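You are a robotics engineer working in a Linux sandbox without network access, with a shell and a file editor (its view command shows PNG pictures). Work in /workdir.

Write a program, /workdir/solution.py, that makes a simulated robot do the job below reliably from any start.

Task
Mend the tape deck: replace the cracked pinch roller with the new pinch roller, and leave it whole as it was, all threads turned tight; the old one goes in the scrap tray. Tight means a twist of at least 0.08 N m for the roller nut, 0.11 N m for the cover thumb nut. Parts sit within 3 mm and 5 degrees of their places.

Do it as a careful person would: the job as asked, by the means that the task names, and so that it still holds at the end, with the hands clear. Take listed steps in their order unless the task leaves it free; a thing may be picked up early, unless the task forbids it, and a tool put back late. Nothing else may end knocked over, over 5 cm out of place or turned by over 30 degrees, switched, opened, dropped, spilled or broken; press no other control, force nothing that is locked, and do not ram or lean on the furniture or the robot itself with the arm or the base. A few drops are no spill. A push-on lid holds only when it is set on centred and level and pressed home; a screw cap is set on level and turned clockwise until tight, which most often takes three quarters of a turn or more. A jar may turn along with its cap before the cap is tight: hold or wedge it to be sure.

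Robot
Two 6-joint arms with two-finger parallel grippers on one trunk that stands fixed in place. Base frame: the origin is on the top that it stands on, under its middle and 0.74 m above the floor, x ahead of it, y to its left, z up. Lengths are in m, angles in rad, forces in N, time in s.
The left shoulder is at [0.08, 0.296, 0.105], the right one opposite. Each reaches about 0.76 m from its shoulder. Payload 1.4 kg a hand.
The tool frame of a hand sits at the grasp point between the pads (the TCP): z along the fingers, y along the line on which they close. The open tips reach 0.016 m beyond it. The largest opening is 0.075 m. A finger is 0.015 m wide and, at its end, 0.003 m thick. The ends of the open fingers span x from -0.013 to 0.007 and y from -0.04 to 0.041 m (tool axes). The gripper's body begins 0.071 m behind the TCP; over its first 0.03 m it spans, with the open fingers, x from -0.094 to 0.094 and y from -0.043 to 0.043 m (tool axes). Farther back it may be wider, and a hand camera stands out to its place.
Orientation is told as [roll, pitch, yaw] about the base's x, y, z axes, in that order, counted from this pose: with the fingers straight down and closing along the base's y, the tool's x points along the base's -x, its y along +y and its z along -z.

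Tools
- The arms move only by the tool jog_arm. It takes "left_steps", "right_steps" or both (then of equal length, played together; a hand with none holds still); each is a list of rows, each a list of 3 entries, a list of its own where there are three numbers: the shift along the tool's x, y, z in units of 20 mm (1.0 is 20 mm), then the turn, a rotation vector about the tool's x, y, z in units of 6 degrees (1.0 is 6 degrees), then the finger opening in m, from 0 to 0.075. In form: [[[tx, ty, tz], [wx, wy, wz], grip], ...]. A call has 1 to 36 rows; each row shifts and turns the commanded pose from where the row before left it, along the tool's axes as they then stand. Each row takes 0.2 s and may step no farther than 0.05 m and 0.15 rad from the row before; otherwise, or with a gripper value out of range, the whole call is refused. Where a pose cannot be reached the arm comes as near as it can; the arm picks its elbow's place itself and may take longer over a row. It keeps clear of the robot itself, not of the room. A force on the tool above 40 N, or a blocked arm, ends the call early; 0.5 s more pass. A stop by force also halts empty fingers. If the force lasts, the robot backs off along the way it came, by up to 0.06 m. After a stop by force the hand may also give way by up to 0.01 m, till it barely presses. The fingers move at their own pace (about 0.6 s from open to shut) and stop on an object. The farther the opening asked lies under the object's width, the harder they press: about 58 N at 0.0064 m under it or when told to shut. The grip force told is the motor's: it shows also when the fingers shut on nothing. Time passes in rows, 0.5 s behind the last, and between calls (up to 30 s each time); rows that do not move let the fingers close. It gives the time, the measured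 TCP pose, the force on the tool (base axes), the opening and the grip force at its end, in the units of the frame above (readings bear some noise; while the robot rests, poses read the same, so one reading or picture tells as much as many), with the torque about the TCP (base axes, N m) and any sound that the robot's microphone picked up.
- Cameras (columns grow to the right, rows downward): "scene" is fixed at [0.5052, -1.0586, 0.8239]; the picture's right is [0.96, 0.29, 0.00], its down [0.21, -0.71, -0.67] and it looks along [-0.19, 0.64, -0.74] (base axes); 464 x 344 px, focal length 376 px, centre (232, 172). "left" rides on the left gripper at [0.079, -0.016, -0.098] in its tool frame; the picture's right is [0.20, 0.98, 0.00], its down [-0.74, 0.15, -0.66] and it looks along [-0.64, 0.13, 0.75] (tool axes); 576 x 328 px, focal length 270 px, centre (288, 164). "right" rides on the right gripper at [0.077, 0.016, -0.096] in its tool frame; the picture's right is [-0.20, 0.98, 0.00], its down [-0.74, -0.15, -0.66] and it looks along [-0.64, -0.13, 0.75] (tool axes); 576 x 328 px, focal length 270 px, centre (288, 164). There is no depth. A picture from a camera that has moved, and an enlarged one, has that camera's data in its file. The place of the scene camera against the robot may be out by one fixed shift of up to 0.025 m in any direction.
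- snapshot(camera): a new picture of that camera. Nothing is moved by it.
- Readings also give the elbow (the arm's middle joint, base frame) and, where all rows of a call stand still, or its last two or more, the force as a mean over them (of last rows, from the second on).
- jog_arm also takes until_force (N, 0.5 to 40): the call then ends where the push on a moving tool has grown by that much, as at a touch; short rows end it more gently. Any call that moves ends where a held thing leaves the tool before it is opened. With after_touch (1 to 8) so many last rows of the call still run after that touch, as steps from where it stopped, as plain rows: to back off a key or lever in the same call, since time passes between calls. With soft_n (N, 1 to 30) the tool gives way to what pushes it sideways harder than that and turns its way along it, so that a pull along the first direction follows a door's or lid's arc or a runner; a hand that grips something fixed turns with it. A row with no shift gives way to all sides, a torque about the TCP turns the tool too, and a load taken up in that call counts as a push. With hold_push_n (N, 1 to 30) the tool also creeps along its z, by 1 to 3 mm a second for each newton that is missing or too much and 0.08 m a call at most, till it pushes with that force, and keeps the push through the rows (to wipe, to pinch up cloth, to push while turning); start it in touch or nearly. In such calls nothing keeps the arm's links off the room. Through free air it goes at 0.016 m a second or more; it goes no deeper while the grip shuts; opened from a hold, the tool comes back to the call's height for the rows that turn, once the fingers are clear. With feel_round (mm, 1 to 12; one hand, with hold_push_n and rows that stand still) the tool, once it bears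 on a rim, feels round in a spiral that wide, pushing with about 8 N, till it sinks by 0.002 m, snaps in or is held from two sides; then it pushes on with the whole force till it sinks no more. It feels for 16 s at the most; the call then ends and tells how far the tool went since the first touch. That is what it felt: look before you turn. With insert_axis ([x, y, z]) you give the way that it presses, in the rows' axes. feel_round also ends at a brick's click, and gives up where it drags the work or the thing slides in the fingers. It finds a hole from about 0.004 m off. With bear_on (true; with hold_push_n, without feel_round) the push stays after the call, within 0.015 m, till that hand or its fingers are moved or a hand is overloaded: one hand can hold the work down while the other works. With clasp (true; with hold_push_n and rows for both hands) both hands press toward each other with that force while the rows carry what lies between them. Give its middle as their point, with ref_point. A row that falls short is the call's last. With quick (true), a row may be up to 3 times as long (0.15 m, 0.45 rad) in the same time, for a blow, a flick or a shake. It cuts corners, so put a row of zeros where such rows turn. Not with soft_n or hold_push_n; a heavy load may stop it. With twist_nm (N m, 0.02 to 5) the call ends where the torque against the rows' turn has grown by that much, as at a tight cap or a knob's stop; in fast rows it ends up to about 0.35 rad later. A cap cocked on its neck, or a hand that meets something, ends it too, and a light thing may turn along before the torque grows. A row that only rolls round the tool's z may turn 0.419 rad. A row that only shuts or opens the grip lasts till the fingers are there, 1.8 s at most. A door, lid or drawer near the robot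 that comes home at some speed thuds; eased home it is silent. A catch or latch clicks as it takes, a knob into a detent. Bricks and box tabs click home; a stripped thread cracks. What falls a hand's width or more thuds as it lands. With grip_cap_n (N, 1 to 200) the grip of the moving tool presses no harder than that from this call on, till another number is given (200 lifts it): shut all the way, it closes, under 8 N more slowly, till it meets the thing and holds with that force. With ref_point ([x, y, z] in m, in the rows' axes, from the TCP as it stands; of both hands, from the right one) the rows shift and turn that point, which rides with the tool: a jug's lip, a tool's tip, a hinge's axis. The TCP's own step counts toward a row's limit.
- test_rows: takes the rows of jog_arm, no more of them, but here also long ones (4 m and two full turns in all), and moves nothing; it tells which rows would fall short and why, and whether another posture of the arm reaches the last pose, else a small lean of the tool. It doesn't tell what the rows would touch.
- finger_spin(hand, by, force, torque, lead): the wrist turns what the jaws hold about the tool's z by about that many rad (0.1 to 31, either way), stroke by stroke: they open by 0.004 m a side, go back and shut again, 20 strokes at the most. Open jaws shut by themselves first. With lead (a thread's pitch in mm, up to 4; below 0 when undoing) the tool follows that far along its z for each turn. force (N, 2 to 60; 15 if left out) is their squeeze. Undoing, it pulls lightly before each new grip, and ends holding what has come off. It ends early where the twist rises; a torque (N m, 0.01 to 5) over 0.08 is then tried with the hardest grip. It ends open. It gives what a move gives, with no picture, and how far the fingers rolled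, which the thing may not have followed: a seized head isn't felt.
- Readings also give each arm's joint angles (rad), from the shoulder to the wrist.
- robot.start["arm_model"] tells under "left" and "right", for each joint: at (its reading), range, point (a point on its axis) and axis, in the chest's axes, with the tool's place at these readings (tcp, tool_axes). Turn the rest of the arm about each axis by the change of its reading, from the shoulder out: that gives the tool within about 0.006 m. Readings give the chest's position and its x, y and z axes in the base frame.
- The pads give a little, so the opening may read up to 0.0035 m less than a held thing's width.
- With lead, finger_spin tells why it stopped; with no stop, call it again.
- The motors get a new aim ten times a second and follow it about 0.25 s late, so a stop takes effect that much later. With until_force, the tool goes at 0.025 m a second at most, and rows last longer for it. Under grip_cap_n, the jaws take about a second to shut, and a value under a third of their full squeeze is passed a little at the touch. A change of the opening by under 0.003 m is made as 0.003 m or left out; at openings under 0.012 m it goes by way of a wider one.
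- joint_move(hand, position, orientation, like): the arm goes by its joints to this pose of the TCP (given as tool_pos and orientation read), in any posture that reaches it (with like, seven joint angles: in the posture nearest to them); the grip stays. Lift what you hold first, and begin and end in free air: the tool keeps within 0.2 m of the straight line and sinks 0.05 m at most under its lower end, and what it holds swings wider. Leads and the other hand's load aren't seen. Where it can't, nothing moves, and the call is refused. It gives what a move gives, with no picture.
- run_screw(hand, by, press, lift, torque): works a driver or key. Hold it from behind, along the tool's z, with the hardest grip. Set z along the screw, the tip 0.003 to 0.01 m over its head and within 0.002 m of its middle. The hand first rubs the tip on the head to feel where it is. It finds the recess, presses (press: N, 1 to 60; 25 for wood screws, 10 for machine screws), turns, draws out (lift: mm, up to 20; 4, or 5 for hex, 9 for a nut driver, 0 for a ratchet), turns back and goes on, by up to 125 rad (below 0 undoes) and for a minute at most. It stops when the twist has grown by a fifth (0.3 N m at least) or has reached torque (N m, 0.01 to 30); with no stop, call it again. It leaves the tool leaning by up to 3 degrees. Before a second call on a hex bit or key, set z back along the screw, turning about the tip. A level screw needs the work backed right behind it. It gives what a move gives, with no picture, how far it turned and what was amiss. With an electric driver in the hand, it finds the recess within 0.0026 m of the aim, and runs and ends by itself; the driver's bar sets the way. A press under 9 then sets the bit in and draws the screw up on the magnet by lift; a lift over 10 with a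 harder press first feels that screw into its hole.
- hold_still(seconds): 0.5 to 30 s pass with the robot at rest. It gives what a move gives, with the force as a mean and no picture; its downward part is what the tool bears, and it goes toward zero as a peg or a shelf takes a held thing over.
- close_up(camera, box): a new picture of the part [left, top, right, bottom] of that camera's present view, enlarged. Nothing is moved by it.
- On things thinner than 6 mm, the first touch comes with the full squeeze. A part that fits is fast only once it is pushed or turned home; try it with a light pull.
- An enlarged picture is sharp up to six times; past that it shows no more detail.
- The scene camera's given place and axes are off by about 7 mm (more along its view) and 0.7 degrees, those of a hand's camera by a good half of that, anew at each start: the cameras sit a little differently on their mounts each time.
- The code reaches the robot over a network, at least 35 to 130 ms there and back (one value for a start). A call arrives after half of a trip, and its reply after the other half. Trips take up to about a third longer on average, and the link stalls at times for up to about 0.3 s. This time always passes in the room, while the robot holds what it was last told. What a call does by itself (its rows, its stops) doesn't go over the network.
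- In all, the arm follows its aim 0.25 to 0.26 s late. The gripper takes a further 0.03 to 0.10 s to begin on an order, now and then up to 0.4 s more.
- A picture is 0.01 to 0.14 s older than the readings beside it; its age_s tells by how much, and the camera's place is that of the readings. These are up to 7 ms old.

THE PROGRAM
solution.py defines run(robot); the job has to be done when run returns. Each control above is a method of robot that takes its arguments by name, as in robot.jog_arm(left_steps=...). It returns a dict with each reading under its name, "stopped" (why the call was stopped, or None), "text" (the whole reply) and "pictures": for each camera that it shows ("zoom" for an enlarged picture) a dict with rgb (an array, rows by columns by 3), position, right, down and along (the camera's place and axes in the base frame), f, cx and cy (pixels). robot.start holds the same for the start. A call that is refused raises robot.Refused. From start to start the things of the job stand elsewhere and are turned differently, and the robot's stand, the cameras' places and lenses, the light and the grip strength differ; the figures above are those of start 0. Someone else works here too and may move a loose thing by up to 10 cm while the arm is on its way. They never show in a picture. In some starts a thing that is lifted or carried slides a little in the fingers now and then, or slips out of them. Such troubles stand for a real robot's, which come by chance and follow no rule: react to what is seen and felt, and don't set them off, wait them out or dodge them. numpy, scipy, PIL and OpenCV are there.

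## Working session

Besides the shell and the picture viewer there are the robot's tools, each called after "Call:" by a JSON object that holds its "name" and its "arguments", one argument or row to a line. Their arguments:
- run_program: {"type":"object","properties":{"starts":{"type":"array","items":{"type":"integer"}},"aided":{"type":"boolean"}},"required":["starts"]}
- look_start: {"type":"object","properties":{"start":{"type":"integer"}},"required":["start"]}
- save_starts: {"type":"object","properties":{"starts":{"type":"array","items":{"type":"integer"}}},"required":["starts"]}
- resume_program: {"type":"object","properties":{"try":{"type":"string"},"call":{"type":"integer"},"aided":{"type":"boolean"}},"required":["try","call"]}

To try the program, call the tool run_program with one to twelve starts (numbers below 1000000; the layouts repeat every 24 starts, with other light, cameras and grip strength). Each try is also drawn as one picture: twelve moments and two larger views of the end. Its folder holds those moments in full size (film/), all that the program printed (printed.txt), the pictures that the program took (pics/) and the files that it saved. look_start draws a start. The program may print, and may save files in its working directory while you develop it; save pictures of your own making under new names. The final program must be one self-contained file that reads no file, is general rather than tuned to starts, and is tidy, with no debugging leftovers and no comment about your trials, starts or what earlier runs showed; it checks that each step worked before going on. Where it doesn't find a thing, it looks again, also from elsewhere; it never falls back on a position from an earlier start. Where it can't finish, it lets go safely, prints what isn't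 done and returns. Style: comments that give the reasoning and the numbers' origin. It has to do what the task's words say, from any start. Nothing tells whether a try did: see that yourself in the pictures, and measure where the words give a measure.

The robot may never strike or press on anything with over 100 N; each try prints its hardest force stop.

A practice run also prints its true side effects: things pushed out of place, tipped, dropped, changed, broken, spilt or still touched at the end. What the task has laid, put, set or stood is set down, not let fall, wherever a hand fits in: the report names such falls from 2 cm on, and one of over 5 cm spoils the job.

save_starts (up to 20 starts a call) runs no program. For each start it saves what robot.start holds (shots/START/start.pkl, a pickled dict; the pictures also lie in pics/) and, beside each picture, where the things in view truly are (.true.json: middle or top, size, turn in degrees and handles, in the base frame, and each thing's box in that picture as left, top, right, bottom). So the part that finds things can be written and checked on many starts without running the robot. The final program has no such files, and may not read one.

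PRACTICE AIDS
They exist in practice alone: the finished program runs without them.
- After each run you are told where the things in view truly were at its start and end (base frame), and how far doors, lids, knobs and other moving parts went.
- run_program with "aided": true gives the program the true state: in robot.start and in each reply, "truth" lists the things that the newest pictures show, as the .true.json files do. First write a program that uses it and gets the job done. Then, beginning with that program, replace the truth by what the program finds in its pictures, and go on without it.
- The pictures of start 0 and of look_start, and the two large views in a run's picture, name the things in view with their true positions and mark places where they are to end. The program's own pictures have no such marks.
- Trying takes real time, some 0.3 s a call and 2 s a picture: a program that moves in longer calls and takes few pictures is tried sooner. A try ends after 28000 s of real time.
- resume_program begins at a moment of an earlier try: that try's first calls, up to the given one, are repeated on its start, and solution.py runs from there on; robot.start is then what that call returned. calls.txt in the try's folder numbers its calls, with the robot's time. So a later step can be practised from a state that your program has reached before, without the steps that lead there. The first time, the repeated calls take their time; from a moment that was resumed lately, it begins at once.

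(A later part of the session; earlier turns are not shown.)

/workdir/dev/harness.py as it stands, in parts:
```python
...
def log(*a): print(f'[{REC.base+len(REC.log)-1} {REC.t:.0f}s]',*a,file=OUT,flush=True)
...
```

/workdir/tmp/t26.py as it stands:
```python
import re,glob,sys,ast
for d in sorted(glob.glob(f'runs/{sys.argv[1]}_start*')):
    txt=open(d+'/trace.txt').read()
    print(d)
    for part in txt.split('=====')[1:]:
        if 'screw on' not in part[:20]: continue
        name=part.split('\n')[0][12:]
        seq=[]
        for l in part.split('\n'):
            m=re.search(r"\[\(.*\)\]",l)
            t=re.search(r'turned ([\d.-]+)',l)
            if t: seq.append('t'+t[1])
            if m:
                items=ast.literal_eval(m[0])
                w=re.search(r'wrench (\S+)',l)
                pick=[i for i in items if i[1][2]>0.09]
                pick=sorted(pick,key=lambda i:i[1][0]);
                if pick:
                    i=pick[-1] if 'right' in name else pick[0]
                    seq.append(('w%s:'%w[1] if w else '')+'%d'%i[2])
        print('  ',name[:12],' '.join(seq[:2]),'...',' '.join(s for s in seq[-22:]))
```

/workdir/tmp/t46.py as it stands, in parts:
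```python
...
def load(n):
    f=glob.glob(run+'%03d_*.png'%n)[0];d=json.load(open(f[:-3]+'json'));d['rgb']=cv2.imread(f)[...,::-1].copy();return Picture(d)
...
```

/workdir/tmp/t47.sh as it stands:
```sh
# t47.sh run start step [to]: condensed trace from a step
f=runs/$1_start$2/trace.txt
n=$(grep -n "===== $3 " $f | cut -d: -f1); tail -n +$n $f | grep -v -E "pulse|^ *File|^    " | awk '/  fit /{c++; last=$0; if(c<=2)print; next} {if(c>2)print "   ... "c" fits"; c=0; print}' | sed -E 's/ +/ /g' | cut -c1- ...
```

```bash
cd /workdir && cat src/30_shapes.py
```

```text
# ---------------------------------------------------------------- shapes, in mm, measured from pictures
# Deck frame: the origin is on the table midway between the two cover studs, x runs along the
# cover from the supply side to the take-up side, y towards the reels, z up.

DECK_TOP = 68.5
REEL_TOP = 73.5
STUDS = ((-69.7, 0.4), (70.1, 0.4))
SPINDLE = (19.8, -3.9)
COVER_FOOT = 69


def deck_outline(eye):
    parts = [rectangle(-78.2, 78.2, -36.2, 36.9, DECK_TOP + 0.2, 5, 1),         # the dark plate
             line((-169, -46.6, DECK_TOP), (169, -46.6, DECK_TOP), (0, -1, 0), 50, 0),
             line((-169, 221.7, DECK_TOP), (169, 221.7, DECK_TOP), (0, 1, 0), 50, 0)]
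    for side in (-1, 1):
        reel = circle((88 * side, 138, REEL_TOP), 43.55, 48, 1)
        reel[facing(reel, eye), 2] = DECK_TOP * MM      # its near side shows its foot
        parts += [reel, circle((140 * side, 30, 85.7), 11, 16, 0)]
        if side * eye[0] < 169 * MM:                    # a wooden cheek, seen from the inside
            parts += [line((169.15 * side, -46, DECK_TOP), (169.15 * side, 221, DECK_TOP), (side, 0, 0), 40, -1),
                      line((181.4 * side, -46, 69.85), (181.4 * side, 221, 69.85), (side, 0, 0), 40, 1)]
    return np.vstack(parts)


# The deck's plan, for searching, and what stands on it and can hide its edges.
DECK_PLAN = np.vstack([rectangle(-181.4, 181.4, -46.6, 221.7, 0, 8, 0),
                       circle((-88, 138, 0), 43.55, 48, 0), circle((88, 138, 0), 43.55, 48, 0)])
DECK_SOLID = box(-182, 182, -47, 222, 0, 70)
FIXTURES = [drum(-70, 0, 5, 68, 123), drum(70, 0, 5, 68, 123), box(-51, -19, 0, 18, 68, 89),
            drum(20, 17, 3, 68, 91), drum(20, -4, 3, 68, 103)]
# The knobs and the reels' hubs look much like loose rings.
KNOBS = [drum(x * side, y, 12, 68, top) for side in (-1, 1) for x, y, top in ((140, 30, 86), (88, 138, 88))]
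# The hand also keeps off the reels, the keys along the front, and the leaflet that leans behind the deck.
OBSTACLES = [DECK_SOLID, *FIXTURES, *KNOBS, drum(-88, 138, 45, 68, 74), drum(88, 138, 45, 68, 74),
             box(-170, 170, -62, -47, 0, 60),
             np.vstack([box(-330, 330, 250, 500, 0, 1), box(-330, 330, 330, 500, 269, 270)])]


class Part:
    """A loose part. Its frame lies in the middle of its underside, and its heading is the hand's yaw
    when gripped. place is its pose in the deck frame; while it is carried, held is its pose in the
    tool frame. home is where it belongs. Coming down there it meets its pin at the height tip,
    and at the height clear it is free to go sideways. berth is its own free spot on the deck.
    It is askew if, after a fall, it does not stand upright on a known floor or on its pin."""
    berth_yaw = None

    def __init__(self, name, home, tip, clear, berth):
        self.name, self.home, self.tip, self.clear = name, np.array(home) * MM, tip * MM, clear * MM
        self.berth = np.r_[berth, DECK_TOP] * MM
        self.place, self.held, self.askew = level(self.home), None, False
        self.grip_across(self.width)

    def grip_across(self, span, gap=15 * MM):
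        """Sets what the fingers close to, and how much wider they open."""
        self.span, self.opening = span, min(span + gap, WIDE)

    def on_pin(self):
        return np.linalg.norm(self.place[:2, 3] - self.home[:2]) < 4 * MM and not self.askew

    def pin_heights(self):
        return np.linspace(self.home[2], max(self.tip - 2 * MM, self.rest), 4)

    def radius(self):
        return self.solid[:, 0].max()

    def overhangs_pin(self, pose):
        return np.linalg.norm(pose[:2, 3] - self.home[:2]) < self.radius()

    def corners(self):
        return apply(self.place, self.solid)


class Ring(Part):
    """A round part with a bore; radii are those of the circles on its top."""
    yaws = (0,)
    yaw_within = 4 * DEG
    BOSS = 0        # the height of a boss under it, which is 4 mm narrower all round

    def __init__(self, name, radii, height, home, tip, berth):
        self.width, self.height = 2 * radii[0] * MM, height * MM
        super().__init__(name, home, tip, tip + 6, berth)
        self.rest = self.home[2]
        self.middle = np.array([0, 0, height + self.BOSS]) / 2 * MM
        self.solid = drum(0, 0, radii[0] + 0.5, 0, height)

        def circles(z, *radii):
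            return np.vstack([circle((0, 0, z), radius, int(4 * radius) + 12, 0) for radius in radii])

        self.face = circles(height, *radii)
        self.rims = circles(height, radii[0]), circles(self.BOSS, radii[0])
        self.underside = np.vstack([self.rims[1], circles(0, *radii[1:], *([radii[0] - 4] if self.BOSS else []))])

    def outline(self, eye, whole):
        """Standing, its top tells its place best. Its whole outline is the face that shows, the near
        half of the other rim and the two flanks."""
        if not whole:
            return self.face
        grazing, aside = 0.15 * np.linalg.norm(eye), np.hypot(*eye[:2])
        top, bottom = (rim[facing(rim, eye)] for rim in self.rims)
        parts = [self.face if eye[2] > self.height + grazing else top, self.underside if eye[2] < -grazing else bottom]
        for side in (-1, 1) if aside > self.width else ():
            out = level((0, 0, 0), np.arctan2(eye[1], eye[0]) + side * np.arccos(self.width / 2 / aside))[:3, 0]
            ends = (out * self.width / 2 / MM + [0, 0, z] for z in (self.BOSS, self.height / MM))
            parts.append(line(*ends, out, int(0.8 * self.height / MM), 0))
        return np.vstack(parts)

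    def lying(self, propped):
        """Its poses on a floor: upright, on edge and, where that differs, upside down; also those
        in between if it may be propped against something."""
        for tilt in np.array([0, 30, 55, 90, 125, 150, 180] if propped else [0, 90, 180]) * DEG:
            if tilt < 100 * DEG or self.BOSS:
                sine, cosine = np.sin(tilt), np.cos(tilt)
                height = (self.width * sine + self.height * abs(cosine) + self.BOSS * MM * cosine) / 2
                for yaw in np.linspace(0, 2 * np.pi, max(round(24 * sine), 1), endpoint=False):
                    yield level((0, 0, height), yaw) @ frame(axes=turn([0, tilt, 0])) @ frame(-self.middle)


class Nut(Ring):
    """A ring with a thread, which takes from the boss's side only. Set on its stud, it rests all its
    turns above its seat. twist is what the task calls tight (N m)."""
    TURNS, BOSS = 6, 3

    def __init__(self, name, radii, height, home, tip, berth, pitch, twist):
        super().__init__(name, radii, height, home, tip, berth)
        self.pitch, self.twist = pitch * MM, twist
        self.rest += self.TURNS * self.pitch


class Cover(Part):
    """The head cover. It is hollow: its top plate meets the studs' tips."""
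    width, height, rest = 56 * MM, 41 * MM, COVER_FOOT * MM
    berth_yaw = 90 * DEG        # between the reels
    yaws = np.arange(0, 180, 2) * DEG
    yaw_within = 0.5 * DEG      # 0.6 mm at the studs
    middle = np.array([0, 0, 12.8]) * MM    # held low, so that the hand can lift it over the studs without leaning
    label, rim = rectangle(-52.1, 52.1, -12.2, 12.2, 42.1, 3, -1), rectangle(-86, 86, -28, 28, 41, 5, 0)
    face = np.vstack([label, rim])
    solid = box(-86, 86, -28, 28, 0, 42)

    def __init__(self):
        super().__init__('head cover', (*np.mean(STUDS, axis=0), COVER_FOOT), 85, 146, (0, 132))

    def outline(self, eye, _whole):
        holes = [circle((x, 0, 41), 3.5, 12, 0) for x in (-70, 70)]
        return np.vstack([self.label, self.rim[~facing(self.rim, eye)], *holes])

    def top(self):
        """The middle of its label."""
        return apply(self.place, (0, 0, 42 * MM))

    def lying(self, propped):
        """It may come to rest on something, tilted about the middle of its top."""
        for turns in product((0, -15, 15, -30, 30), (0, -7, 7, -14, 14, -21, 21), (0, -4, 4)):
            yield frame((0, 0, self.height), turn(np.array(turns) * DEG)) @ frame((0, 0, -self.height))


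# The scrap tray, 130 by 100 mm: points that are red, and a band round it that is not.
TRAY_FLOOR = 4 * MM
TRAY_INSIDE = np.stack(np.meshgrid(np.linspace(-60, 60, 16), np.linspace(-45, 45, 12), [0]), -1).reshape(-1, 3) * MM
TRAY_AROUND = np.vstack([rectangle(-65 - d, 65 + d, -50 - d, 50 + d, 0, 6, 0)[:, :3] for d in (10, 18)])

# A finger's outline in the tool frame, y counted from its inner face: the outer edge
# from the tip upwards, and the inner face's edge across the tip and up its far side.
FINGER_OUTER = np.array([(6.8, 2.76, 16.2), (6.86, 7.71, -12.0), (6.88, 23.29, -49.5)])
FINGER_INNER = np.array([(6.22, 0.07, 15.46), (-4.14, 0.07, 15.62), (-15.7, 0.07, 2.85), (-36.6, 0, -21.7)])
FINGER_ROOT = np.array([(8, 26, -58), (8, 0, -58), (-50, 0, -40)])


def finger_outline(opening):
    parts = []
    for side in (-1, 1):
        outer, inner = ((p + [0, opening / 2 / MM, 0]) * [1, side, 1] for p in (FINGER_OUTER, FINGER_INNER))
        parts += [line(outer[0], outer[1], (0, side, 0), 20, 1), line(outer[1], outer[2], (0, side, 0), 16, 1)]
        if side < 0 or opening > 0.042:                 # else the camera is behind that inner face
            parts += [line(inner[0], inner[1], (0, -side, 0), 8, 1), line(inner[1], inner[2], (0, -side, 0), 14, 1)]
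        parts.append(line(0.9 * outer[0] + 0.1 * inner[0], 0.4 * outer[0] + 0.6 * inner[0], (0.3, 0, 1), 3, 1))
    return np.vstack(parts)


def hand_solids(opening):
    solids = [box(-50, 12, -70, 70, -75, -57)]
    for side in (-1, 1):
        for corners in (np.vstack([FINGER_OUTER[:2], FINGER_INNER]),
                        np.vstack([FINGER_OUTER[1:], FINGER_INNER[2:], FINGER_ROOT])):
            solids.append((corners * MM + [0, opening / 2, 0]) * [1, side, 1])
    return solids


def hand_bodies(opening):
    """For keeping them clear: the fingers, which widen and thicken from their tips, the
    gripper's body, its camera and the wrist."""
    half = opening / 2 / MM
    cuts = [box(back, 7, half, half + thick, z, z)
            for z, back, thick in ((16, -4, 3), (-12, -29, 9), (-40, -52, 22), (-58, -52, 27))]
    fingers = [np.vstack(part) * [1, side, 1] for part in (cuts[:2], cuts[1:]) for side in (-1, 1)]
    side = max(45, half + 27)
    return [*fingers, box(-62, 10, -side, side, -75, -56), box(-94, 10, -45, 45, -101, -68),
            box(62, 96, 0, 32, -115, -80), drum(-44, 0, 45, -260, -100)]
```

```bash
cd /workdir && python3 - <<'E'
import pickle,cv2,numpy as np
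L=pickle.load(open('runs/037_start100/log.pkl','rb'))
ims=[]
for i in (488,494,499,502,505,508,510,516,521):
    r=L[i][2];p=list(r['pictures'].values())[0]
    im=(255*(np.asarray(p['rgb'])[...,::-1]/255)**.7).astype(np.uint8).copy()
    cv2.putText(im,str(i),(4,15),0,.5,(0,255,0),1);ims.append(im)
cv2.imwrite('tmp/a.png',np.vstack([np.hstack(ims[i:i+3]) for i in range(0,9,3)]))
E
```

```text
(no output)
```

View /workdir/tmp/a.png

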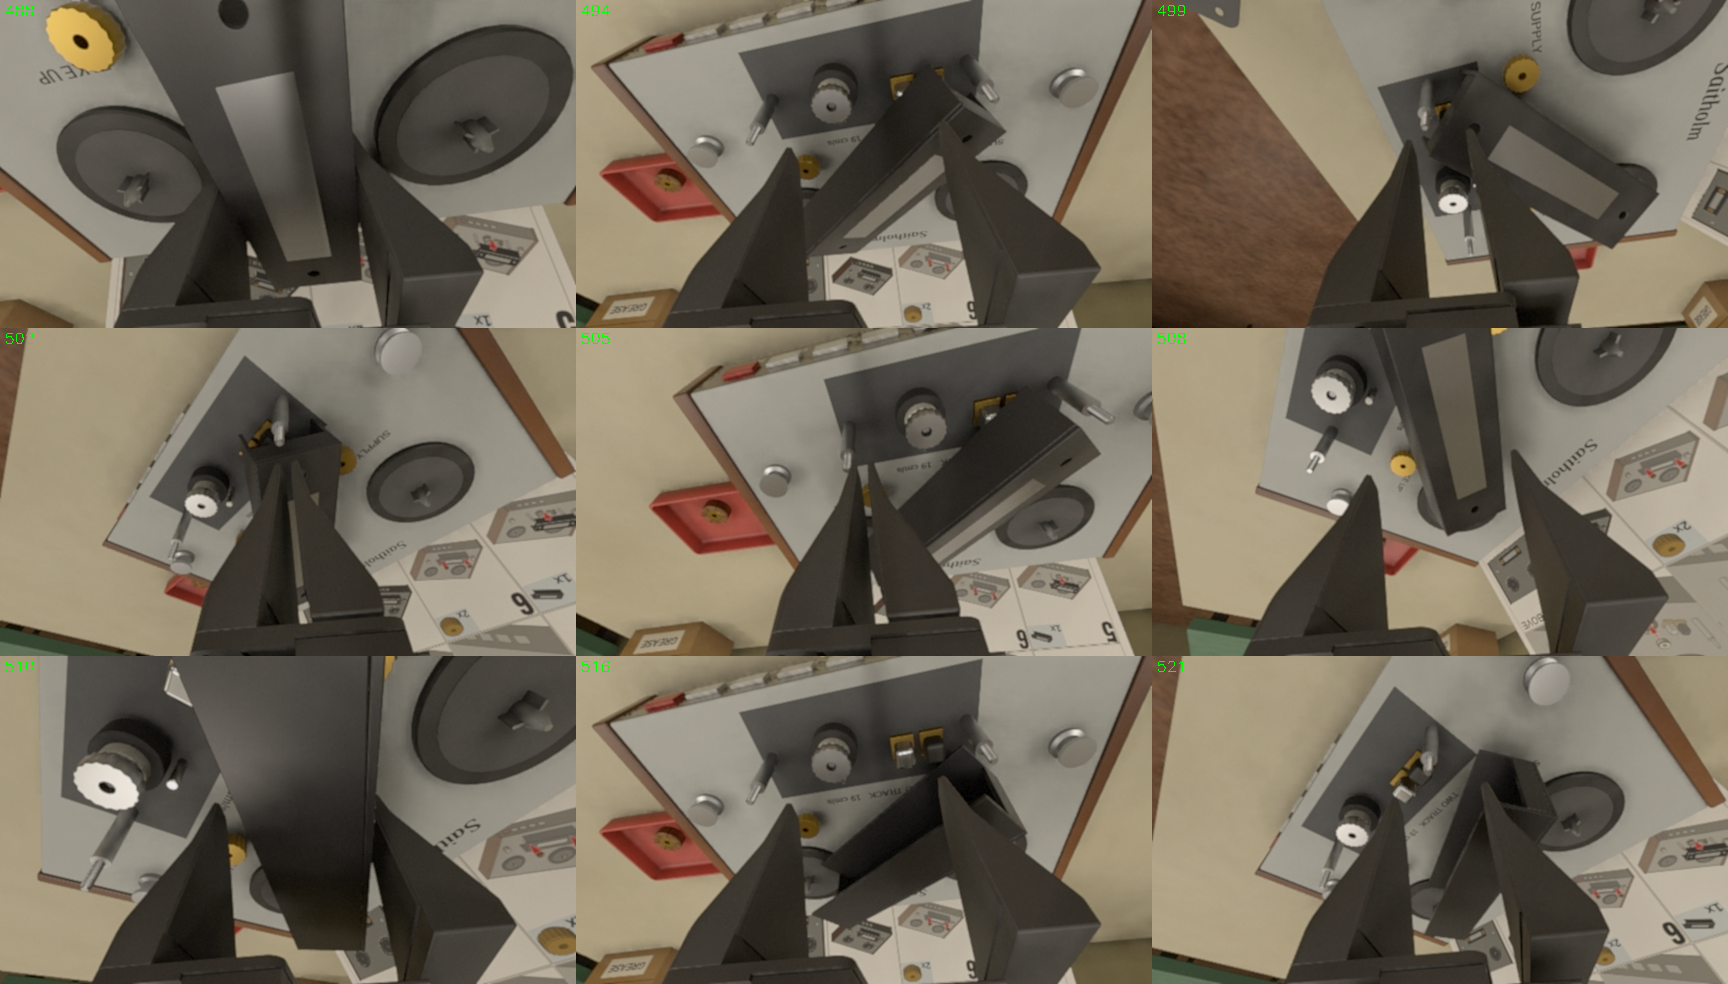

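```bash
cd /workdir && grep -E "SLID|LOST|MISS|INJECT|HUNT|left the tool|Lost:|Blocked:|Cramped:" runs/037_start*/trace.txt | sed -E 's/runs.037_start//; s/.trace.txt//' | cut -c1-150; python3 tmp/t26.py 037 | cut -c1-200; cat dev/droplib.py dev/e20.py
```

```text
100:[299 566s] MISS err [ 1.9 -0.4  5.9] yaw -88.3 tilt [  4.7 -12.3] F 0.6 -0.2 -0.3 M 0.05 -0.01 -0.01 w 46.9 0.1
100:[301 566s] HUNT new roller
100:[335 608s] LOST last):
100:<run_path>.Lost: the new roller is lost
100:[335 608s] HUNT new roller
100:[354 624s] INJECT spacer
100:[490 828s]    !! jog_arm {'stopped': 'stopped in row 10 (right hand): the held thing left the tool; the commanded pose is now the measured one'}
100:[490 828s] LOST , in travel
100:<run_path>.Lost: the head cover is lost
100:[490 828s] HUNT head cover
100:[513 941s] LOST nt call last):
100:<run_path>.Lost: the head cover is lost
100:[513 941s] HUNT head cover
106:[302 571s] MISS err [-2.8 -0.5 -7.2] yaw 130.6 tilt [  6.4 -17.5] F 1.3 -0.2 -0.6 M 0.03 0.0 0.02 w 31.0 23.5
106:[304 575s] MISS err [-1.  -0.4  8.4] yaw 130.2 tilt [  5.9 -15.6] F -3.2 1.3 -0.3 M 0.02 -0.01 0.03 w 31.0 23.9
106:[306 578s] MISS err [ 2.7 -0.   6.9] yaw 130.4 tilt [  6.8 -18.7] F -1.3 -0.1 -0.5 M 0.0 -0.04 0.03 w 46.9 0.1
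106:[308 578s] HUNT new roller
106:[360 635s] INJECT spacer
106:[516 866s] INJECT left thumb nut
106:[532 881s] MISS err [-0.2  0.2  8. ] yaw 66.4 tilt [ 0.6 -0.4] F -0.1 0.2 8.0 M -0.08 0.03 0.02 w 21.5 23.2
111:[291 574s] MISS err [-2.6 -0.2 -7.1] yaw 119.9 tilt [  2.2 -12.7] F 1.5 -1.5 0.6 M 0.04 0.05 -0.03 w 30.9 25.5
111:[293 578s] MISS err [-1.7 -0.4  6.6] yaw 119.1 tilt [  1.6 -10.2] F 0.5 0.0 3.8 M 0.04 0.04 -0.02 w 30.9 25.4
111:[297 581s] HUNT new roller
111:[314 604s] INJECT new roller
111:[382 670s] INJECT roller nut
111:[508 878s]    !! jog_arm {'stopped': 'stopped in row 6 (right hand): the held thing left the tool; the commanded pose is now the measured one'}
111:[508 878s] LOST  + 2 * MM), yaw))
111:<run_path>.Lost: the left thumb nut is lost
111:[508 878s] HUNT left thumb nut
114:[227 494s] MISS err [-4.2 -1.1 -4.3] yaw 37.3 tilt [ 1.3 -3.9] F 0.2 1.0 -0.8 M -0.01 0.0 -0.02 w 23.2 21.8
114:[277 550s] MISS err [ -2.6  -1.4 -11.9] yaw 134.3 tilt [ 13.1 -31.1] F 0.3 -0.1 -0.1 M -0.01 0.06 -0.03 w 31.2 25.0
114:[278 552s] MISS err [-1.7 -0.8 -9.4] yaw 134.6 tilt [ 10.7 -24.2] F 2.4 -0.8 -0.2 M -0.04 0.02 0.02 w 31.2 24.6
114:[280 556s] MISS err [2.  1.2 7.5] yaw 133.8 tilt [  9.6 -23. ] F -4.3 1.5 -0.2 M 0.01 0.01 -0.01 w 31.2 24.7
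114:[282 559s] MISS err [ 3.2  2.5 10. ] yaw 134.0 tilt [ 11.4 -25.9] F 1.0 -0.2 0.2 M 0.04 -0.02 0.03 w 47.1 0.1
114:[284 559s] HUNT new roller
114:[327 608s] MISS err [-0.4 -0.4 22.3] yaw 90.5 tilt [-2.5 -2.3] F -0.8 1.1 12.7 M 0.03 -0.02 0.01 w 30.0 24.4
114:[351 629s] INJECT spacer
114:[521 875s] INJECT left thumb nut
114:[620 1044s] MISS err [-1.4 -0.3 -6.9] yaw 62.0 tilt [ 1.4 -2.5] F -0.8 0.4 -0.6 M 0.02 0.0 0.02 w 37.2 0.1
217:[297 592s] MISS err [2.4 0.5 6.6] yaw -97.5 tilt [ 1.4 -7.5] F -0.5 0.4 0.5 M 0.02 0.0 -0.02 w 47.0 0.1
217:[299 592s] HUNT new roller
217:[320 615s] INJECT new roller
217:[333 632s] LOST last):
217:<run_path>.Lost: the new roller is lost
217:[333 632s] HUNT new roller
217:[509 888s] INJECT left thumb nut
217:[527 906s] MISS err [ 0.1 -0.2  8.1] yaw 66.3 tilt [ 0.3 -0.5] F 2.4 0.5 6.9 M 0.1 0.07 -0.02 w 21.5 21.2
217:[529 906s] SLID [ 0.5 -0.1  3.4 -0.   0.2 -0. ]
217:[647 1094s] MISS err [-5.3 -2.1 -2.2] yaw 61.6 tilt [ 1.8 -2.9] F -2.0 0.8 -1.2 M 0.01 0.02 0.02 w 37.1 0.0
225:[285 566s] MISS err [-3.2 -0.2 -5.9] yaw 127.1 tilt [  5.9 -20.2] F -2.0 0.7 -2.0 M 0.02 -0.05 0.04 w 31.0 24.8
225:[287 570s] MISS err [0.4 1.  8. ] yaw 126.7 tilt [  5.6 -18. ] F -3.1 1.1 -0.9 M -0.01 -0.03 0.02 w 31.0 25.2
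225:[291 572s] HUNT new roller
225:[293 576s] MISS err [ 0.5  1.1 17.4] yaw 126.8 tilt [  8.9 -30.8] F -0.1 0.2 0.5 M 0.02 -0.01 0.0 w 47.0 0.0
225:[338 628s] INJECT spacer
225:[606 1057s] INJECT right thumb nut
226:[295 564s] MISS err [-1.1  1.1 -7.3] yaw 131.7 tilt [  9.2 -25.1] F 2.1 -0.5 1.1 M 0.03 0.01 0.0 w 31.0 20.5
226:[298 570s] MISS err [-1.7 -0.2  6.8] yaw 131.1 tilt [  5.9 -14.8] F -3.6 2.0 0.7 M 0.01 0.0 0.03 w 31.0 20.2
226:[302 572s] HUNT new roller
226:[304 575s] MISS err [-0.8  0.2  6.8] yaw 131.2 tilt [  9.7 -26.6] F 0.4 0.3 0.8 M 0.02 0.03 0.01 w 47.1 0.0
226:[319 595s] INJECT new roller
226:[524 873s] INJECT left thumb nut
226:[536 886s] MISS err [ 0.1 -0.1  8. ] yaw 67.2 tilt [ 0.3 -0.1] F 1.6 0.6 7.5 M 0.02 0.0 0.04 w 21.4 23.0
96:[218 486s] LOST  File "solution.py", line 1721, in unscrew
96:<run_path>.Lost: the roller nut is lost
96:[218 486s] HUNT roller nut
96:[386 707s] MISS err [-0.8  0.3  7.6] yaw 113.9 tilt [-0.  -1.5] F 0.7 0.9 2.4 M 0.03 0.01 -0.01 w 31.1 23.3
96:[390 710s] HUNT new roller
96:[440 768s] INJECT spacer
96:[600 1009s] INJECT left thumb nut
runs/037_start100
    the roller  t0.69 81 ... -168 t2.07 -56 t2.76 57 t3.45 179 t4.14 -72 t4.83 37 t5.52 145 t6.02 -31 w0.19:-31 w0.09:-31 w0.04:-31 w0.01:-31 w0.21:-31 w0.30:-31 w0.31:-31
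runs/037_start106
    the roller  t0.69 40 ... t0.69 40 t1.37 153 t2.05 -92 t2.74 24 t3.42 138 t4.10 -109 t4.79 3 t5.47 118 t6.07 -74 w0.42:-74 w0.37:-74
    the left th t0.70 93 ... 57 t3.50 165 t4.20 -87 t4.90 20 t5.60 128 t6.09 -23 w0.11:-27 w0.15:-31 w0.25:-33 w0.18:-34 w0.15:-34 w0.17:-35 w0.11:-35 w0.01:-35 w0.13:-35 w0.27:-35 w0.27:-37
    the right t t0.68 -6 ... t2.71 -18 t3.38 104 t4.06 -141 t4.73 -24 t5.41 94 t6.04 -131 w0.08:-131 w0.00:-131 w0.11:-133 w0.16:-137 w0.22:-140 w0.20:-144 w0.30:-146 w0.23:-148 w0.29:-150 w0.24:-151
runs/037_start111
    the roller  t0.68 45 ... t0.68 45 t1.37 158 t2.05 -87 t2.73 28 t3.42 143 t4.10 -106 t4.78 7 t5.47 121 t6.03 -66 w0.25:-69 w0.28:-69
KEYS={'left thumb nut':'thumb nut','right thumb nut':'thumb nut','roller nut':'roller nut','spacer':'spacer','new roller':'new pinch','cracked roller':'cracked','head cover':'head cover'}
def lies(robot,job,thing):
    r=robot.hold_still(seconds=1.5)
    return [(t['name'][:12],(apply(inverse(job.hand.arm.deck),t['centre'])*1e3).round().tolist(),t['tilt']) for t in r.get('truth',[]) if 'centre' in t and KEYS[thing.name] in t['name']]
def drop(robot,job,thing,rng,where=None,lean=None):
    H=job.hand;arm=H.arm
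    if thing.place is None: H.hunt(thing)
    H.take(thing);H.draw_off()
    if lean_of(inverse(thing.held))>8*DEG:
        H.set_down();H.take(thing)
    if where is None:
        a=rng.uniform(0,1);where=thing.home[:2]*a+thing.berth[:2]*(1-a)+rng.normal(0,.012,2)
    z=H.TRAVEL if thing is not job.cover else .168
    yaw=arm.easy_yaw(np.r_[where,0])+rng.choice([-80,80])*DEG if thing is not job.cover else rng.uniform(0,90)*DEG
    if lean is None: lean=rng.choice([0,rng.uniform(-45,45)],p=[.3,.7])*DEG if thing is not job.cover else 0
    H.travel(frame(np.r_[where,z])@leaning(yaw,lean))
    H.release()
    log('DROP',thing.name,'at',np.array(where)*1e3,'lean %.0f'%(lean/DEG),'LIES',lies(robot,job,thing))
def trial(robot,job,thing,rng,**k):
    t=robot.t
    try:
        drop(robot,job,thing,rng,**k)
        job.hand.hunt(thing);job.park(thing)
        log('RECOVERED',thing.name,'%.0fs'%(robot.t-t),lies(robot,job,thing));return True
    except Failure:
        log('FAILED',thing.name,traceback.format_exc()[-500:],lies(robot,job,thing))
        with suppress(Failure): job.hand.retire()
        return False
def main(robot):
    job=fresh(robot);rng=np.random.default_rng(int(robot.start['pictures']['scene']['rgb'].astype(int).sum()))
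    def some(thing,n):
        for k in range(n):
            if not trial(robot,job,thing,rng): return False
        return True
    try:
        dosteps(job,0,7)
        some(job.roller_nut,2);some(job.spacer,2)
        dosteps(job,7,8)
        some(job.new_roller,2)
        some(job.cover,2)
    finally: job.hand.retire()Traceback (most recent call last):
  File "/workdir/tmp/t26.py", line 14, in <module>
    items=ast.literal_eval(m[0])
    return _convert(node_or_string)
    return list(map(_convert, node.elts))
    return tuple(map(_convert, node.elts))
    return _convert_signed_num(node)
    return _convert_num(node)
    _raise_malformed_node(node)
    ~~~~~~~~~~~~~~~~~~~~~^^^^^^
    raise ValueError(msg + f': {node!r}')
ValueError: malformed node or string on line 1: <ast.Call object at 0x7fba991abdd0>
```

```bash
cd /workdir && cat src/10_geometry.py | sed -n 1,200p
```

```text
"""Replaces a tape deck's pinch roller, with the right hand alone.

Off come the two thumb nuts, the head cover, the roller nut and the spacer; the cracked roller
goes to the scrap tray, and all goes back on over the new one.

The arm is soft and its readings are out by millimetres and degrees, while a nut has to meet its
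stud within about a millimetre. So all work is done in the deck's own frame: the hand camera fits
the deck's edges to tell where the hand truly is, and the parts' edges to tell where they are.
Before each grip and after each release the part is looked at; one that has been moved or has
slipped is sought, stood up if it lies over, and taken again.
"""
import re
from contextlib import suppress
from functools import cached_property
from itertools import product

import cv2
import numpy as np
from scipy.optimize import least_squares
from scipy.spatial import ConvexHull
from scipy.spatial.transform import Rotation

MM = 1e-3
DEG = np.pi / 180
WIDE = 0.075        # the gripper's largest opening


class Failure(Exception):
    """A step did not work."""


class Cramped(Failure):
    """There is no room for the hand."""


class Lost(Failure):
    """A thing is not where it was thought to be, or no longer in the fingers."""


class Blocked(Lost):
    """The hand did not get where it was sent."""


# ---------------------------------------------------------------- geometry

def wrapped(angle):
    return (angle + np.pi) % (2 * np.pi) - np.pi


def ramp(total, step):
    """Stations up to the total, at most a step apart, and closer at the start and the end."""
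    count = int(abs(total) / step) + 3
    steps = np.minimum(np.minimum(np.arange(1, count + 1), np.arange(count, 0, -1)), 3)
    return total * np.cumsum(steps) / steps.sum()


def turn(vector):
    return Rotation.from_rotvec(vector).as_matrix()


def turn_vector(matrix):
    return Rotation.from_matrix(matrix[:3, :3]).as_rotvec()


def frame(point=(0, 0, 0), axes=None):
    result = np.eye(4)
    result[:3, 3] = point
    if axes is not None:
        result[:3, :3] = axes
    return result


def inverse(pose):
    return frame(-pose[:3, :3].T @ pose[:3, 3], pose[:3, :3].T)


def apply(pose, points):
    return np.asarray(points) @ pose[:3, :3].T + pose[:3, 3]


def nudged(pose, step):
    """The pose shifted by step[:3] and turned about its own origin by step[3:]."""
    return frame(pose[:3, 3] + step[:3], turn(step[3:]) @ pose[:3, :3])


def difference(pose, other):
    """The step that nudges other to pose."""
    return np.r_[pose[:3, 3] - other[:3, 3], turn_vector(pose[:3, :3] @ other[:3, :3].T)]


FINGERS_DOWN = np.diag([-1.0, 1.0, -1.0])


def upright(point, yaw):
    """A tool pose with the fingers straight down; the hand camera looks along yaw."""
    return frame(point, turn([0, 0, yaw]) @ FINGERS_DOWN)


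def leaning(yaw, lean):
    """The same at the origin, leant about the line on which the fingers close, its wrist towards yaw."""
    return upright((0, 0, 0), yaw) @ frame(axes=turn([0, lean, 0]))


def yaw_of(tool):
    return np.arctan2(-tool[1, 0], -tool[0, 0])


def lean_of(tool):
    return np.arccos(min(-tool[2, 2], 1))


def level(point, yaw=0.0):
    """The pose of a thing that stands level."""
    return frame(point, turn([0, 0, yaw]))


def tilt_of(pose):
    return np.arccos(np.clip(pose[2, 2], -1, 1))


def heading(pose):
    return np.arctan2(pose[1, 0], pose[0, 0])


def raised(pose, height):
    return frame(pose[:3, 3] + [0, 0, height], pose[:3, :3])


def backed(tool, distance):
    """The tool drawn back along its fingers."""
    return tool @ frame((0, 0, -distance))


class Solid:
    """A convex body, given by its corners."""

    def __init__(self, corners):
        self.corners, self.faces = corners, ConvexHull(corners).equations

    def beyond(self, points):
        return (points @ self.faces[:, :3].T + self.faces[:, 3]).min(0).max()

    def gap(self, pose, other):
        """At least this much room lies between this body, set at the pose, and the other."""
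        return max(other.beyond(apply(pose, self.corners)), self.beyond(apply(inverse(pose), other.corners)))


def read_pose(reading):
    axes = Rotation.from_euler('xyz', reading['right_orientation']).as_matrix()
    return frame(reading['right_tool_pos'], axes @ FINGERS_DOWN)


class Kinematics:
    """The right arm's six joints (the model's third entry is a fixed dummy)."""
    JOINTS = [0, 1, 3, 4, 5, 6]

    def __init__(self, start):
        model = start['arm_model']['right']
        chest = frame(start['chest position'], np.array(start['chest axes']).T)
        self.at = np.array(model['at'])[self.JOINTS]
        self.low, self.high = np.array(model['range'])[self.JOINTS].T
        self.points = apply(chest, np.array(model['point'])[self.JOINTS])
        axes = np.array(model['axis'])[self.JOINTS] @ chest[:3, :3].T
        self.axes = axes / np.linalg.norm(axes, axis=1, keepdims=True)
        tool_axes = Rotation.from_matrix(np.array(model['tool_axes']).T).as_matrix()
        self.tool = chest @ frame(model['tcp'], tool_axes)

    def forward(self, joints):
        """The tool's pose and the Jacobian of its shift and turn."""
        chain, points, axes = np.eye(4), [], []
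        for point, axis, r in zip(self.points, self.axes, turn(self.axes * (joints - self.at)[:, None])):
            points.append(apply(chain, point))
            axes.append(chain[:3, :3] @ axis)
            chain = chain @ frame(point - r @ point, r)
        tool = chain @ self.tool
        return tool, np.c_[np.cross(axes, tool[:3, 3] - points), axes].T

    def pose(self, joints):
        return self.forward(joints)[0]

    def solve(self, target, joints, low, high):
        """Joints within low..high for the target; out of reach, the tool leans but keeps its place."""
        weight = np.array([1, 1, 1, 0.01, 0.01, 0.01])
        joints = np.clip(joints, low, high)
        for _ in range(40):
            tool, jacobian = self.forward(joints)
            error, jacobian = weight * difference(target, tool), weight[:, None] * jacobian
            end, steps = (joints >= high) * 1 - (joints <= low), []
            for free in product(*((1, 0) if at_end else (1,) for at_end in end)):     # at its end it may stay
                part = jacobian * free
                step = np.linalg.solve(part.T @ part + 1e-8 * np.eye(6), part.T @ error)
                if np.all(step * end <= 0):
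                    steps.append(step)
            step = min(steps, key=lambda step: np.linalg.norm(jacobian @ step - error))
            size = np.abs(step).max()
            joints = np.clip(joints + step * min(1, 0.3 / max(size, 1e-9)), low, high)
            if size < 1e-5:
                break
        return joints
```

```bash
cd /workdir && bash tmp/t47.sh 037 96 5 | awk '/===== 6/{exit} {print}' | cut -c1-150 | head -70; echo ------; bash tmp/t47.sh 037 217 8 | awk '/===== 9/{exit} {print}' | cut -c1-150 | tail -45
```

```text
[164 343s] ===== 5 take off the roller nut
[168 350s] look 0.89 129 [ 0.4 -1. -0.2] [0.2 0.2 0. ]
[168 350s] search roller nut 0.88 [ 20.3 -4.4 105. ]
[169 350s] fit roller nut 1.00 83/83 [19.8 -3.9 93.7] d [-0.5 0.5 -0. ] [-0. 0. 0.] 
[169 350s] fit roller nut 1.00 83/83 [19.8 -3.9 93.7] d [ 0. -0. -0.] [-0. 0. 0.] 
[171 352s] look 0.87 71 [ 0.1 -0.2 -0.1] [ 0.1 0. -0. ]
[171 352s] at roller nut err [-0.2 -0.6 0.9] yaw 23.5 tilt [0.1 0.1] F 0.2 0.0 0.6 M -0.02 0.0 -0.02 w 39.2 0.0
[173 357s] turned 0.34 err [ 1.9 -0.9 1.1] yaw 146.6 tilt [-0.6 -0.4] F 0.4 -1.1 -0.1 M -0.01 0.12 0.02 w 22.7 57.7
[175 363s] back err [-0.1 -0.1 0.9] yaw -102.0 tilt [ 0.4 -0.3] F -0.3 0.4 -0.1 M 0.0 0.02 -0.01 w 37.4 0.0
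[177 369s] turned 1.03 err [0.5 0.3 0.6] yaw 147.3 tilt [-0.9 -0.1] F 0.6 -0.8 0.6 M -0.04 0.01 0.04 w 22.4 58.0
[179 375s] back err [-0.4 -0.5 0.1] yaw -102.1 tilt [ 0.2 -0.2] F -0.4 0.1 0.0 M -0.02 0.02 0.0 w 38.1 0.1
[181 381s] turned 1.73 err [-0.2 0.2 -0.2] yaw 147.2 tilt [-0.7 -0.1] F 1.7 0.1 -0.5 M -0.01 0.03 0.0 w 22.0 22.1
[183 387s] back err [-0.3 0.4 -1.7] yaw -102.2 tilt [ 0.2 -0.2] F -0.8 -0.7 0.2 M -0.01 0.01 -0.04 w 38.1 0.1
[186 395s] turned 2.42 err [ 1.2 -0. 0.5] yaw 146.9 tilt [-1.2 -0.2] F 0.3 0.0 -0.8 M 0.02 -0.06 -0.02 w 22.4 21.6
[188 401s] back err [-1.3 -0.5 -2.4] yaw -102.1 tilt [0. 0.3] F -0.5 -0.2 0.1 M -0.04 0.02 -0.01 w 38.5 0.0
[191 409s] turned 3.11 err [ 0.2 0.4 -0.6] yaw 147.1 tilt [-0.9 -0. ] F -0.4 -1.0 0.1 M 0.01 0.0 0.0 w 22.4 22.5
[193 415s] back err [-0.6 0.4 0.5] yaw -102.3 tilt [ 0.3 -0.2] F -0.5 0.5 0.3 M 0.01 0.05 -0.01 w 38.1 0.1
[195 421s] turned 3.80 err [ 1. 0. -0.1] yaw 147.1 tilt [-0.8 -0.2] F 1.2 0.4 -0.9 M -0.06 0.04 -0.01 w 22.4 21.6
[197 427s] back err [-0.3 0.6 -0.1] yaw -102.2 tilt [0.2 0. ] F 0.7 -0.1 0.6 M 0.03 0.0 0.0 w 38.1 0.0
[199 434s] turned 4.50 err [ 0.9 -0.1 -0.4] yaw 147.1 tilt [-0.6 -0.2] F -0.8 -0.7 0.2 M -0.03 0.02 -0.05 w 22.4 21.6
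[201 440s] back err [-0.8 -0.6 -1.8] yaw -102.1 tilt [0.2 0. ] F 0.1 -0.1 0.1 M 0.03 -0.01 0.0 w 38.5 0.1
[204 448s] turned 5.19 err [ 0.6 0.4 -0.1] yaw 147.0 tilt [-0.9 0.1] F 0.2 -0.1 0.6 M 0.0 -0.04 -0.02 w 22.4 21.0
[206 454s] back err [-0.4 0.3 -0.1] yaw -102.0 tilt [0.2 0.1] F 0.6 -0.9 -0.1 M 0.0 -0.01 -0.05 w 38.5 0.1
[208 460s] turned 5.88 err [ 0.3 0. -0.8] yaw 147.1 tilt [-0.4 -0.4] F -0.5 -1.3 0.0 M -0.01 -0.02 -0.03 w 22.4 21.4
[210 466s] back err [-0.2 0.4 -0.8] yaw -102.2 tilt [ 0.2 -0.1] F 0.4 -1.2 -0.1 M 0.0 -0.01 0.01 w 37.4 0.0
[212 470s] pull 0.9 err [-0.1 0.2 0.9] yaw -102.2 tilt [ 0.2 -0.6] F 1.3 -2.1 -0.9 M 0.03 0.07 -0.01 w 22.7 21.0
[214 476s] turned 6.57 err [-0.1 -1.3 0.5] yaw 147.0 tilt [-0.7 -0.1] F -0.2 -0.6 -0.6 M -0.02 0.03 0.02 w 22.4 21.3
[216 482s] back err [-1. 0.7 -1.2] yaw -102.2 tilt [0.1 0.2] F -0.6 0.0 0.7 M 0.01 -0.02 -0.01 w 38.1 0.2
[218 486s] LOST File "solution.py", line 1721, in unscrew
<run_path>.Lost: the roller nut is lost

[218 486s] HUNT roller nut
[221 492s] look 0.98 275 [-0.4 0.7 0. ] [-0. 0.2 -0.1]
[222 492s] fit roller nut 0.17 14/83 [19.8 -3.9 93.3] d [ 0. -0. -0.4] [ 0. 0. -0.] 
[222 492s] fit roller nut 0.14 12/83 [19.7 -4. 95.4] d [-0.1 -0.1 -0.4] [ 0. -0. -0.] 
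 ... 24 fits
[226 497s] look 0.93 127 [ 0.7 -0.8 0.4] [-0.1 -0.3 0.1]
[226 497s] search roller nut 0.29 [-144.5 -151.7 11.3]
[226 497s] search roller nut 0.41 [37.5 -7.7 79.8]
[226 497s] search roller nut 0.26 [ 67.5 151.3 84.8]
[226 497s] search roller nut 0.36 [-12.5 84.3 121.3]
[226 497s] suspects []
[229 518s] look 0.97 224 [-1.1 1.2 -0.8] [0.2 0.4 0. ]
[229 518s] search roller nut 0.36 [279. -9.5 11.3]
[229 518s] search roller nut 0.44 [-26. 8.5 79.8]
[229 518s] search roller nut 0.27 [-103. 124.5 84.8]
[229 518s] search roller nut 0.33 [ 2. 74.5 121.3]
[229 518s] suspects []
[232 538s] look 0.99 174 [ 0.7 0.5 -0. ] [ 0.1 0. -0. ]
[232 538s] search roller nut 0.73 [ 47.5 -95. 11.3]
[232 538s] search roller nut 0.43 [-44.5 1. 79.8]
[232 538s] search roller nut 0.24 [-81.5 121. 84.8]
[232 538s] search roller nut 0.03 [-22.5 45. 121.3]
[233 538s] fit roller nut 0.76 63/83 [ 48.8 -94.6 -3.3] d [ 1.3 0.4 -3.3] [-0. 0. 0.] 
[234 538s] fit roller nut 0.81 138/83 [ 48.4 -94.9 11.9] d [-0.2 0. 0.6] [-1.6 1.1 0. ] tilt 178
 ... 15 fits
[234 538s] EXAMINED roller nut askew [ 48.3 -95.1 4.8] tilt 178
[237 538s] chose room 10 lean 15 roll -60
[240 548s] look 1.00 19 [-0.5 -0.9 -0.1] [ 0. -0. -0.1]
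[241 548s] fit roller nut 0.95 158/83 [ 48. -94.7 11.6] d [-0.5 0.2 -0.3] [ 0.9 0.7 -1. ] tilt 178
[245 553s] at roller nut err [ 0.3 -0.5 1. ] yaw -57.4 tilt [12.7 8.2] F -0.7 -0.5 2.1 M -0.04 0.07 0.02 w 38.1 0.1
[248 555s] fit roller nut 0.96 133/83 [ 47.4 -94.7 12.2] d [-0.4 0.1 0.6] [ 1.8 -2. -0.2] tilt 179
[248 555s] holds p [ 49.2 -97.4 18.8] yaw -57.4 tilt [12.7 8.2] F -1.3 1.2 1.8 M -0.01 0.04 -0.02 w 22.7 21.9 held [ 1.4 -0. 7.3]
[249 555s] chose room 10 lean 14 roll 60
[253 564s] look 0.99 186 [0. 0.5 0.4] [-0.2 -0.4 -0. ]
[254 566s] laid err [ 1. -0.4 -1. ] yaw 107.5 tilt [-12.9 -4.4] F -0.3 -0.5 1.4 M 0.01 0.02 0.04 w 22.7 22.1 slant 166 lean 14
[259 571s] look 0.96 184 [ 0.1 -1.5 0.6] [-0.3 0.1 -0.1]
[260 571s] fit roller nut 0.57 73/83 [ -0.9 123.1 115.7] d [ 0.7 -0.3 -0.1] [ 5.2 -6.8 2. ] tilt 22
[260 571s] fit roller nut 0.68 83/83 [ -0.9 128.8 115.5] d [ 1.2 0.2 -0.2] [-1. -5.4 -1.8] tilt 27
 ... 14 fits
------
[299 592s] ===== 8 put on the new roller
[299 592s] HUNT new roller
[303 601s] look 0.00 0 [0. 0. 0.] [0. 0. 0.]
[303 601s] search new roller 0.94 [-245. 46. 13.]
[303 601s] search new roller 0.13 [-178. 213. 81.5]
[303 601s] search new roller 0.00 [-130. 145. 86.5]
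[303 601s] search new roller -1.00 [-575. -197. 123.1]
[304 601s] fit new roller 0.83 120/145 [-244.7 46.3 0.6] d [0.3 0.4 0.6] [ 0. -0. 0.] 
[309 601s] chose room 10 lean 0 roll 40
[312 608s] look 0.00 0 [0. 0. 0.] [0. 0. 0.]
[312 608s] search new roller 0.91 [-245.7 45.3 13.6]
[313 608s] fit new roller 0.91 132/145 [-244.8 44.2 1.7] d [ 0.8 -1.1 1.1] [ 0. 0. -0.] 
[313 608s] fit new roller 0.91 132/145 [-244.8 44.2 1.7] d [-0.1 -2.1 1.1] [0. 0. 0.] 
[317 613s] at new roller err [ 0.2 -0.1 -0.5] yaw 132.9 tilt [0.1 0.1] F -0.3 1.0 -0.2 M 0.0 -0.03 0.0 w 46.7 0.0
[320 615s] fit new roller 0.49 59/145 [-244.9 44.5 1.5] d [-0.2 0.2 -0.2] [ 0. -0. 0.] 
[320 615s] holds p [-244.5 44.1 19.3] yaw 132.8 tilt [0.1 0.1] F -1.0 -0.9 -0.1 M -0.03 0.01 -0.02 w 30.4 22.0 held [-0.6 -0. 17.8]
[320 615s] INJECT new roller
[324 624s] look 0.96 220 [0.1 0.3 0.2] [0. 0. 0.1]
[325 624s] fit new roller 0.41 48/145 [ 2.3 0.9 13.9] d [2.8 0.9 0.1] [-0. 0. 0.] 
[325 624s] fit new roller 0.56 67/145 [-0.5 0. 17.7] d [0.1 0. 3.9] [ 0. -0.7 0. ] 
[327 625s] look 0.97 215 [ 0.1 -0.7 -0.1] [ 0. 0.1 -0.1]
[328 625s] fit new roller 0.65 78/145 [-0.5 0. 17.7] d [-0. 0. 0.] [0. 0. 0.] 
[328 625s] lined [-0.2 0.1 0.1] [-0.3 -0.3 0.1]
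[329 628s] sunk p [ 20. -4.5 115.4] yaw 89.8 tilt [-1.1 1.7] F -1.2 -0.3 -0.9 M 0.02 -0.02 0.01 w 30.4 22.1 [-0.3 -0.5 -4.4]
[330 631s] slid p [20. -4.8 90.9] yaw 89.7 tilt [-0.4 -0.4] F -0.4 0.5 0.0 M 0.0 0.04 0.0 w 30.4 21.8 [ 0.6 -0.1 1.7]
[332 632s] look 0.94 145 [-0. 0.7 0.1] [ 0. -0.1 0.1]
[333 632s] fit new roller 0.43 63/145 [20.1 -4.2 73.7] d [ 0.3 -0.3 0.2] [ 0. 0. -0.] 
[333 632s] LOST last):
<run_path>.Lost: the new roller is lost

[333 632s] HUNT new roller
[336 636s] look 0.98 276 [-0.1 0.5 0.2] [-0.1 0.1 0.2]
[337 636s] fit new roller 0.59 85/145 [20.3 -4.2 73.9] d [ 0.5 -0.3 0.4] [0. 0. 0.] 
[337 636s] fit new roller 0.18 26/145 [20.1 -3.9 81.9] d [ 0.3 -0. -0.4] [-0. 0. 0.] 
 ... 24 fits
[338 636s] STATE s8 real 1304
```

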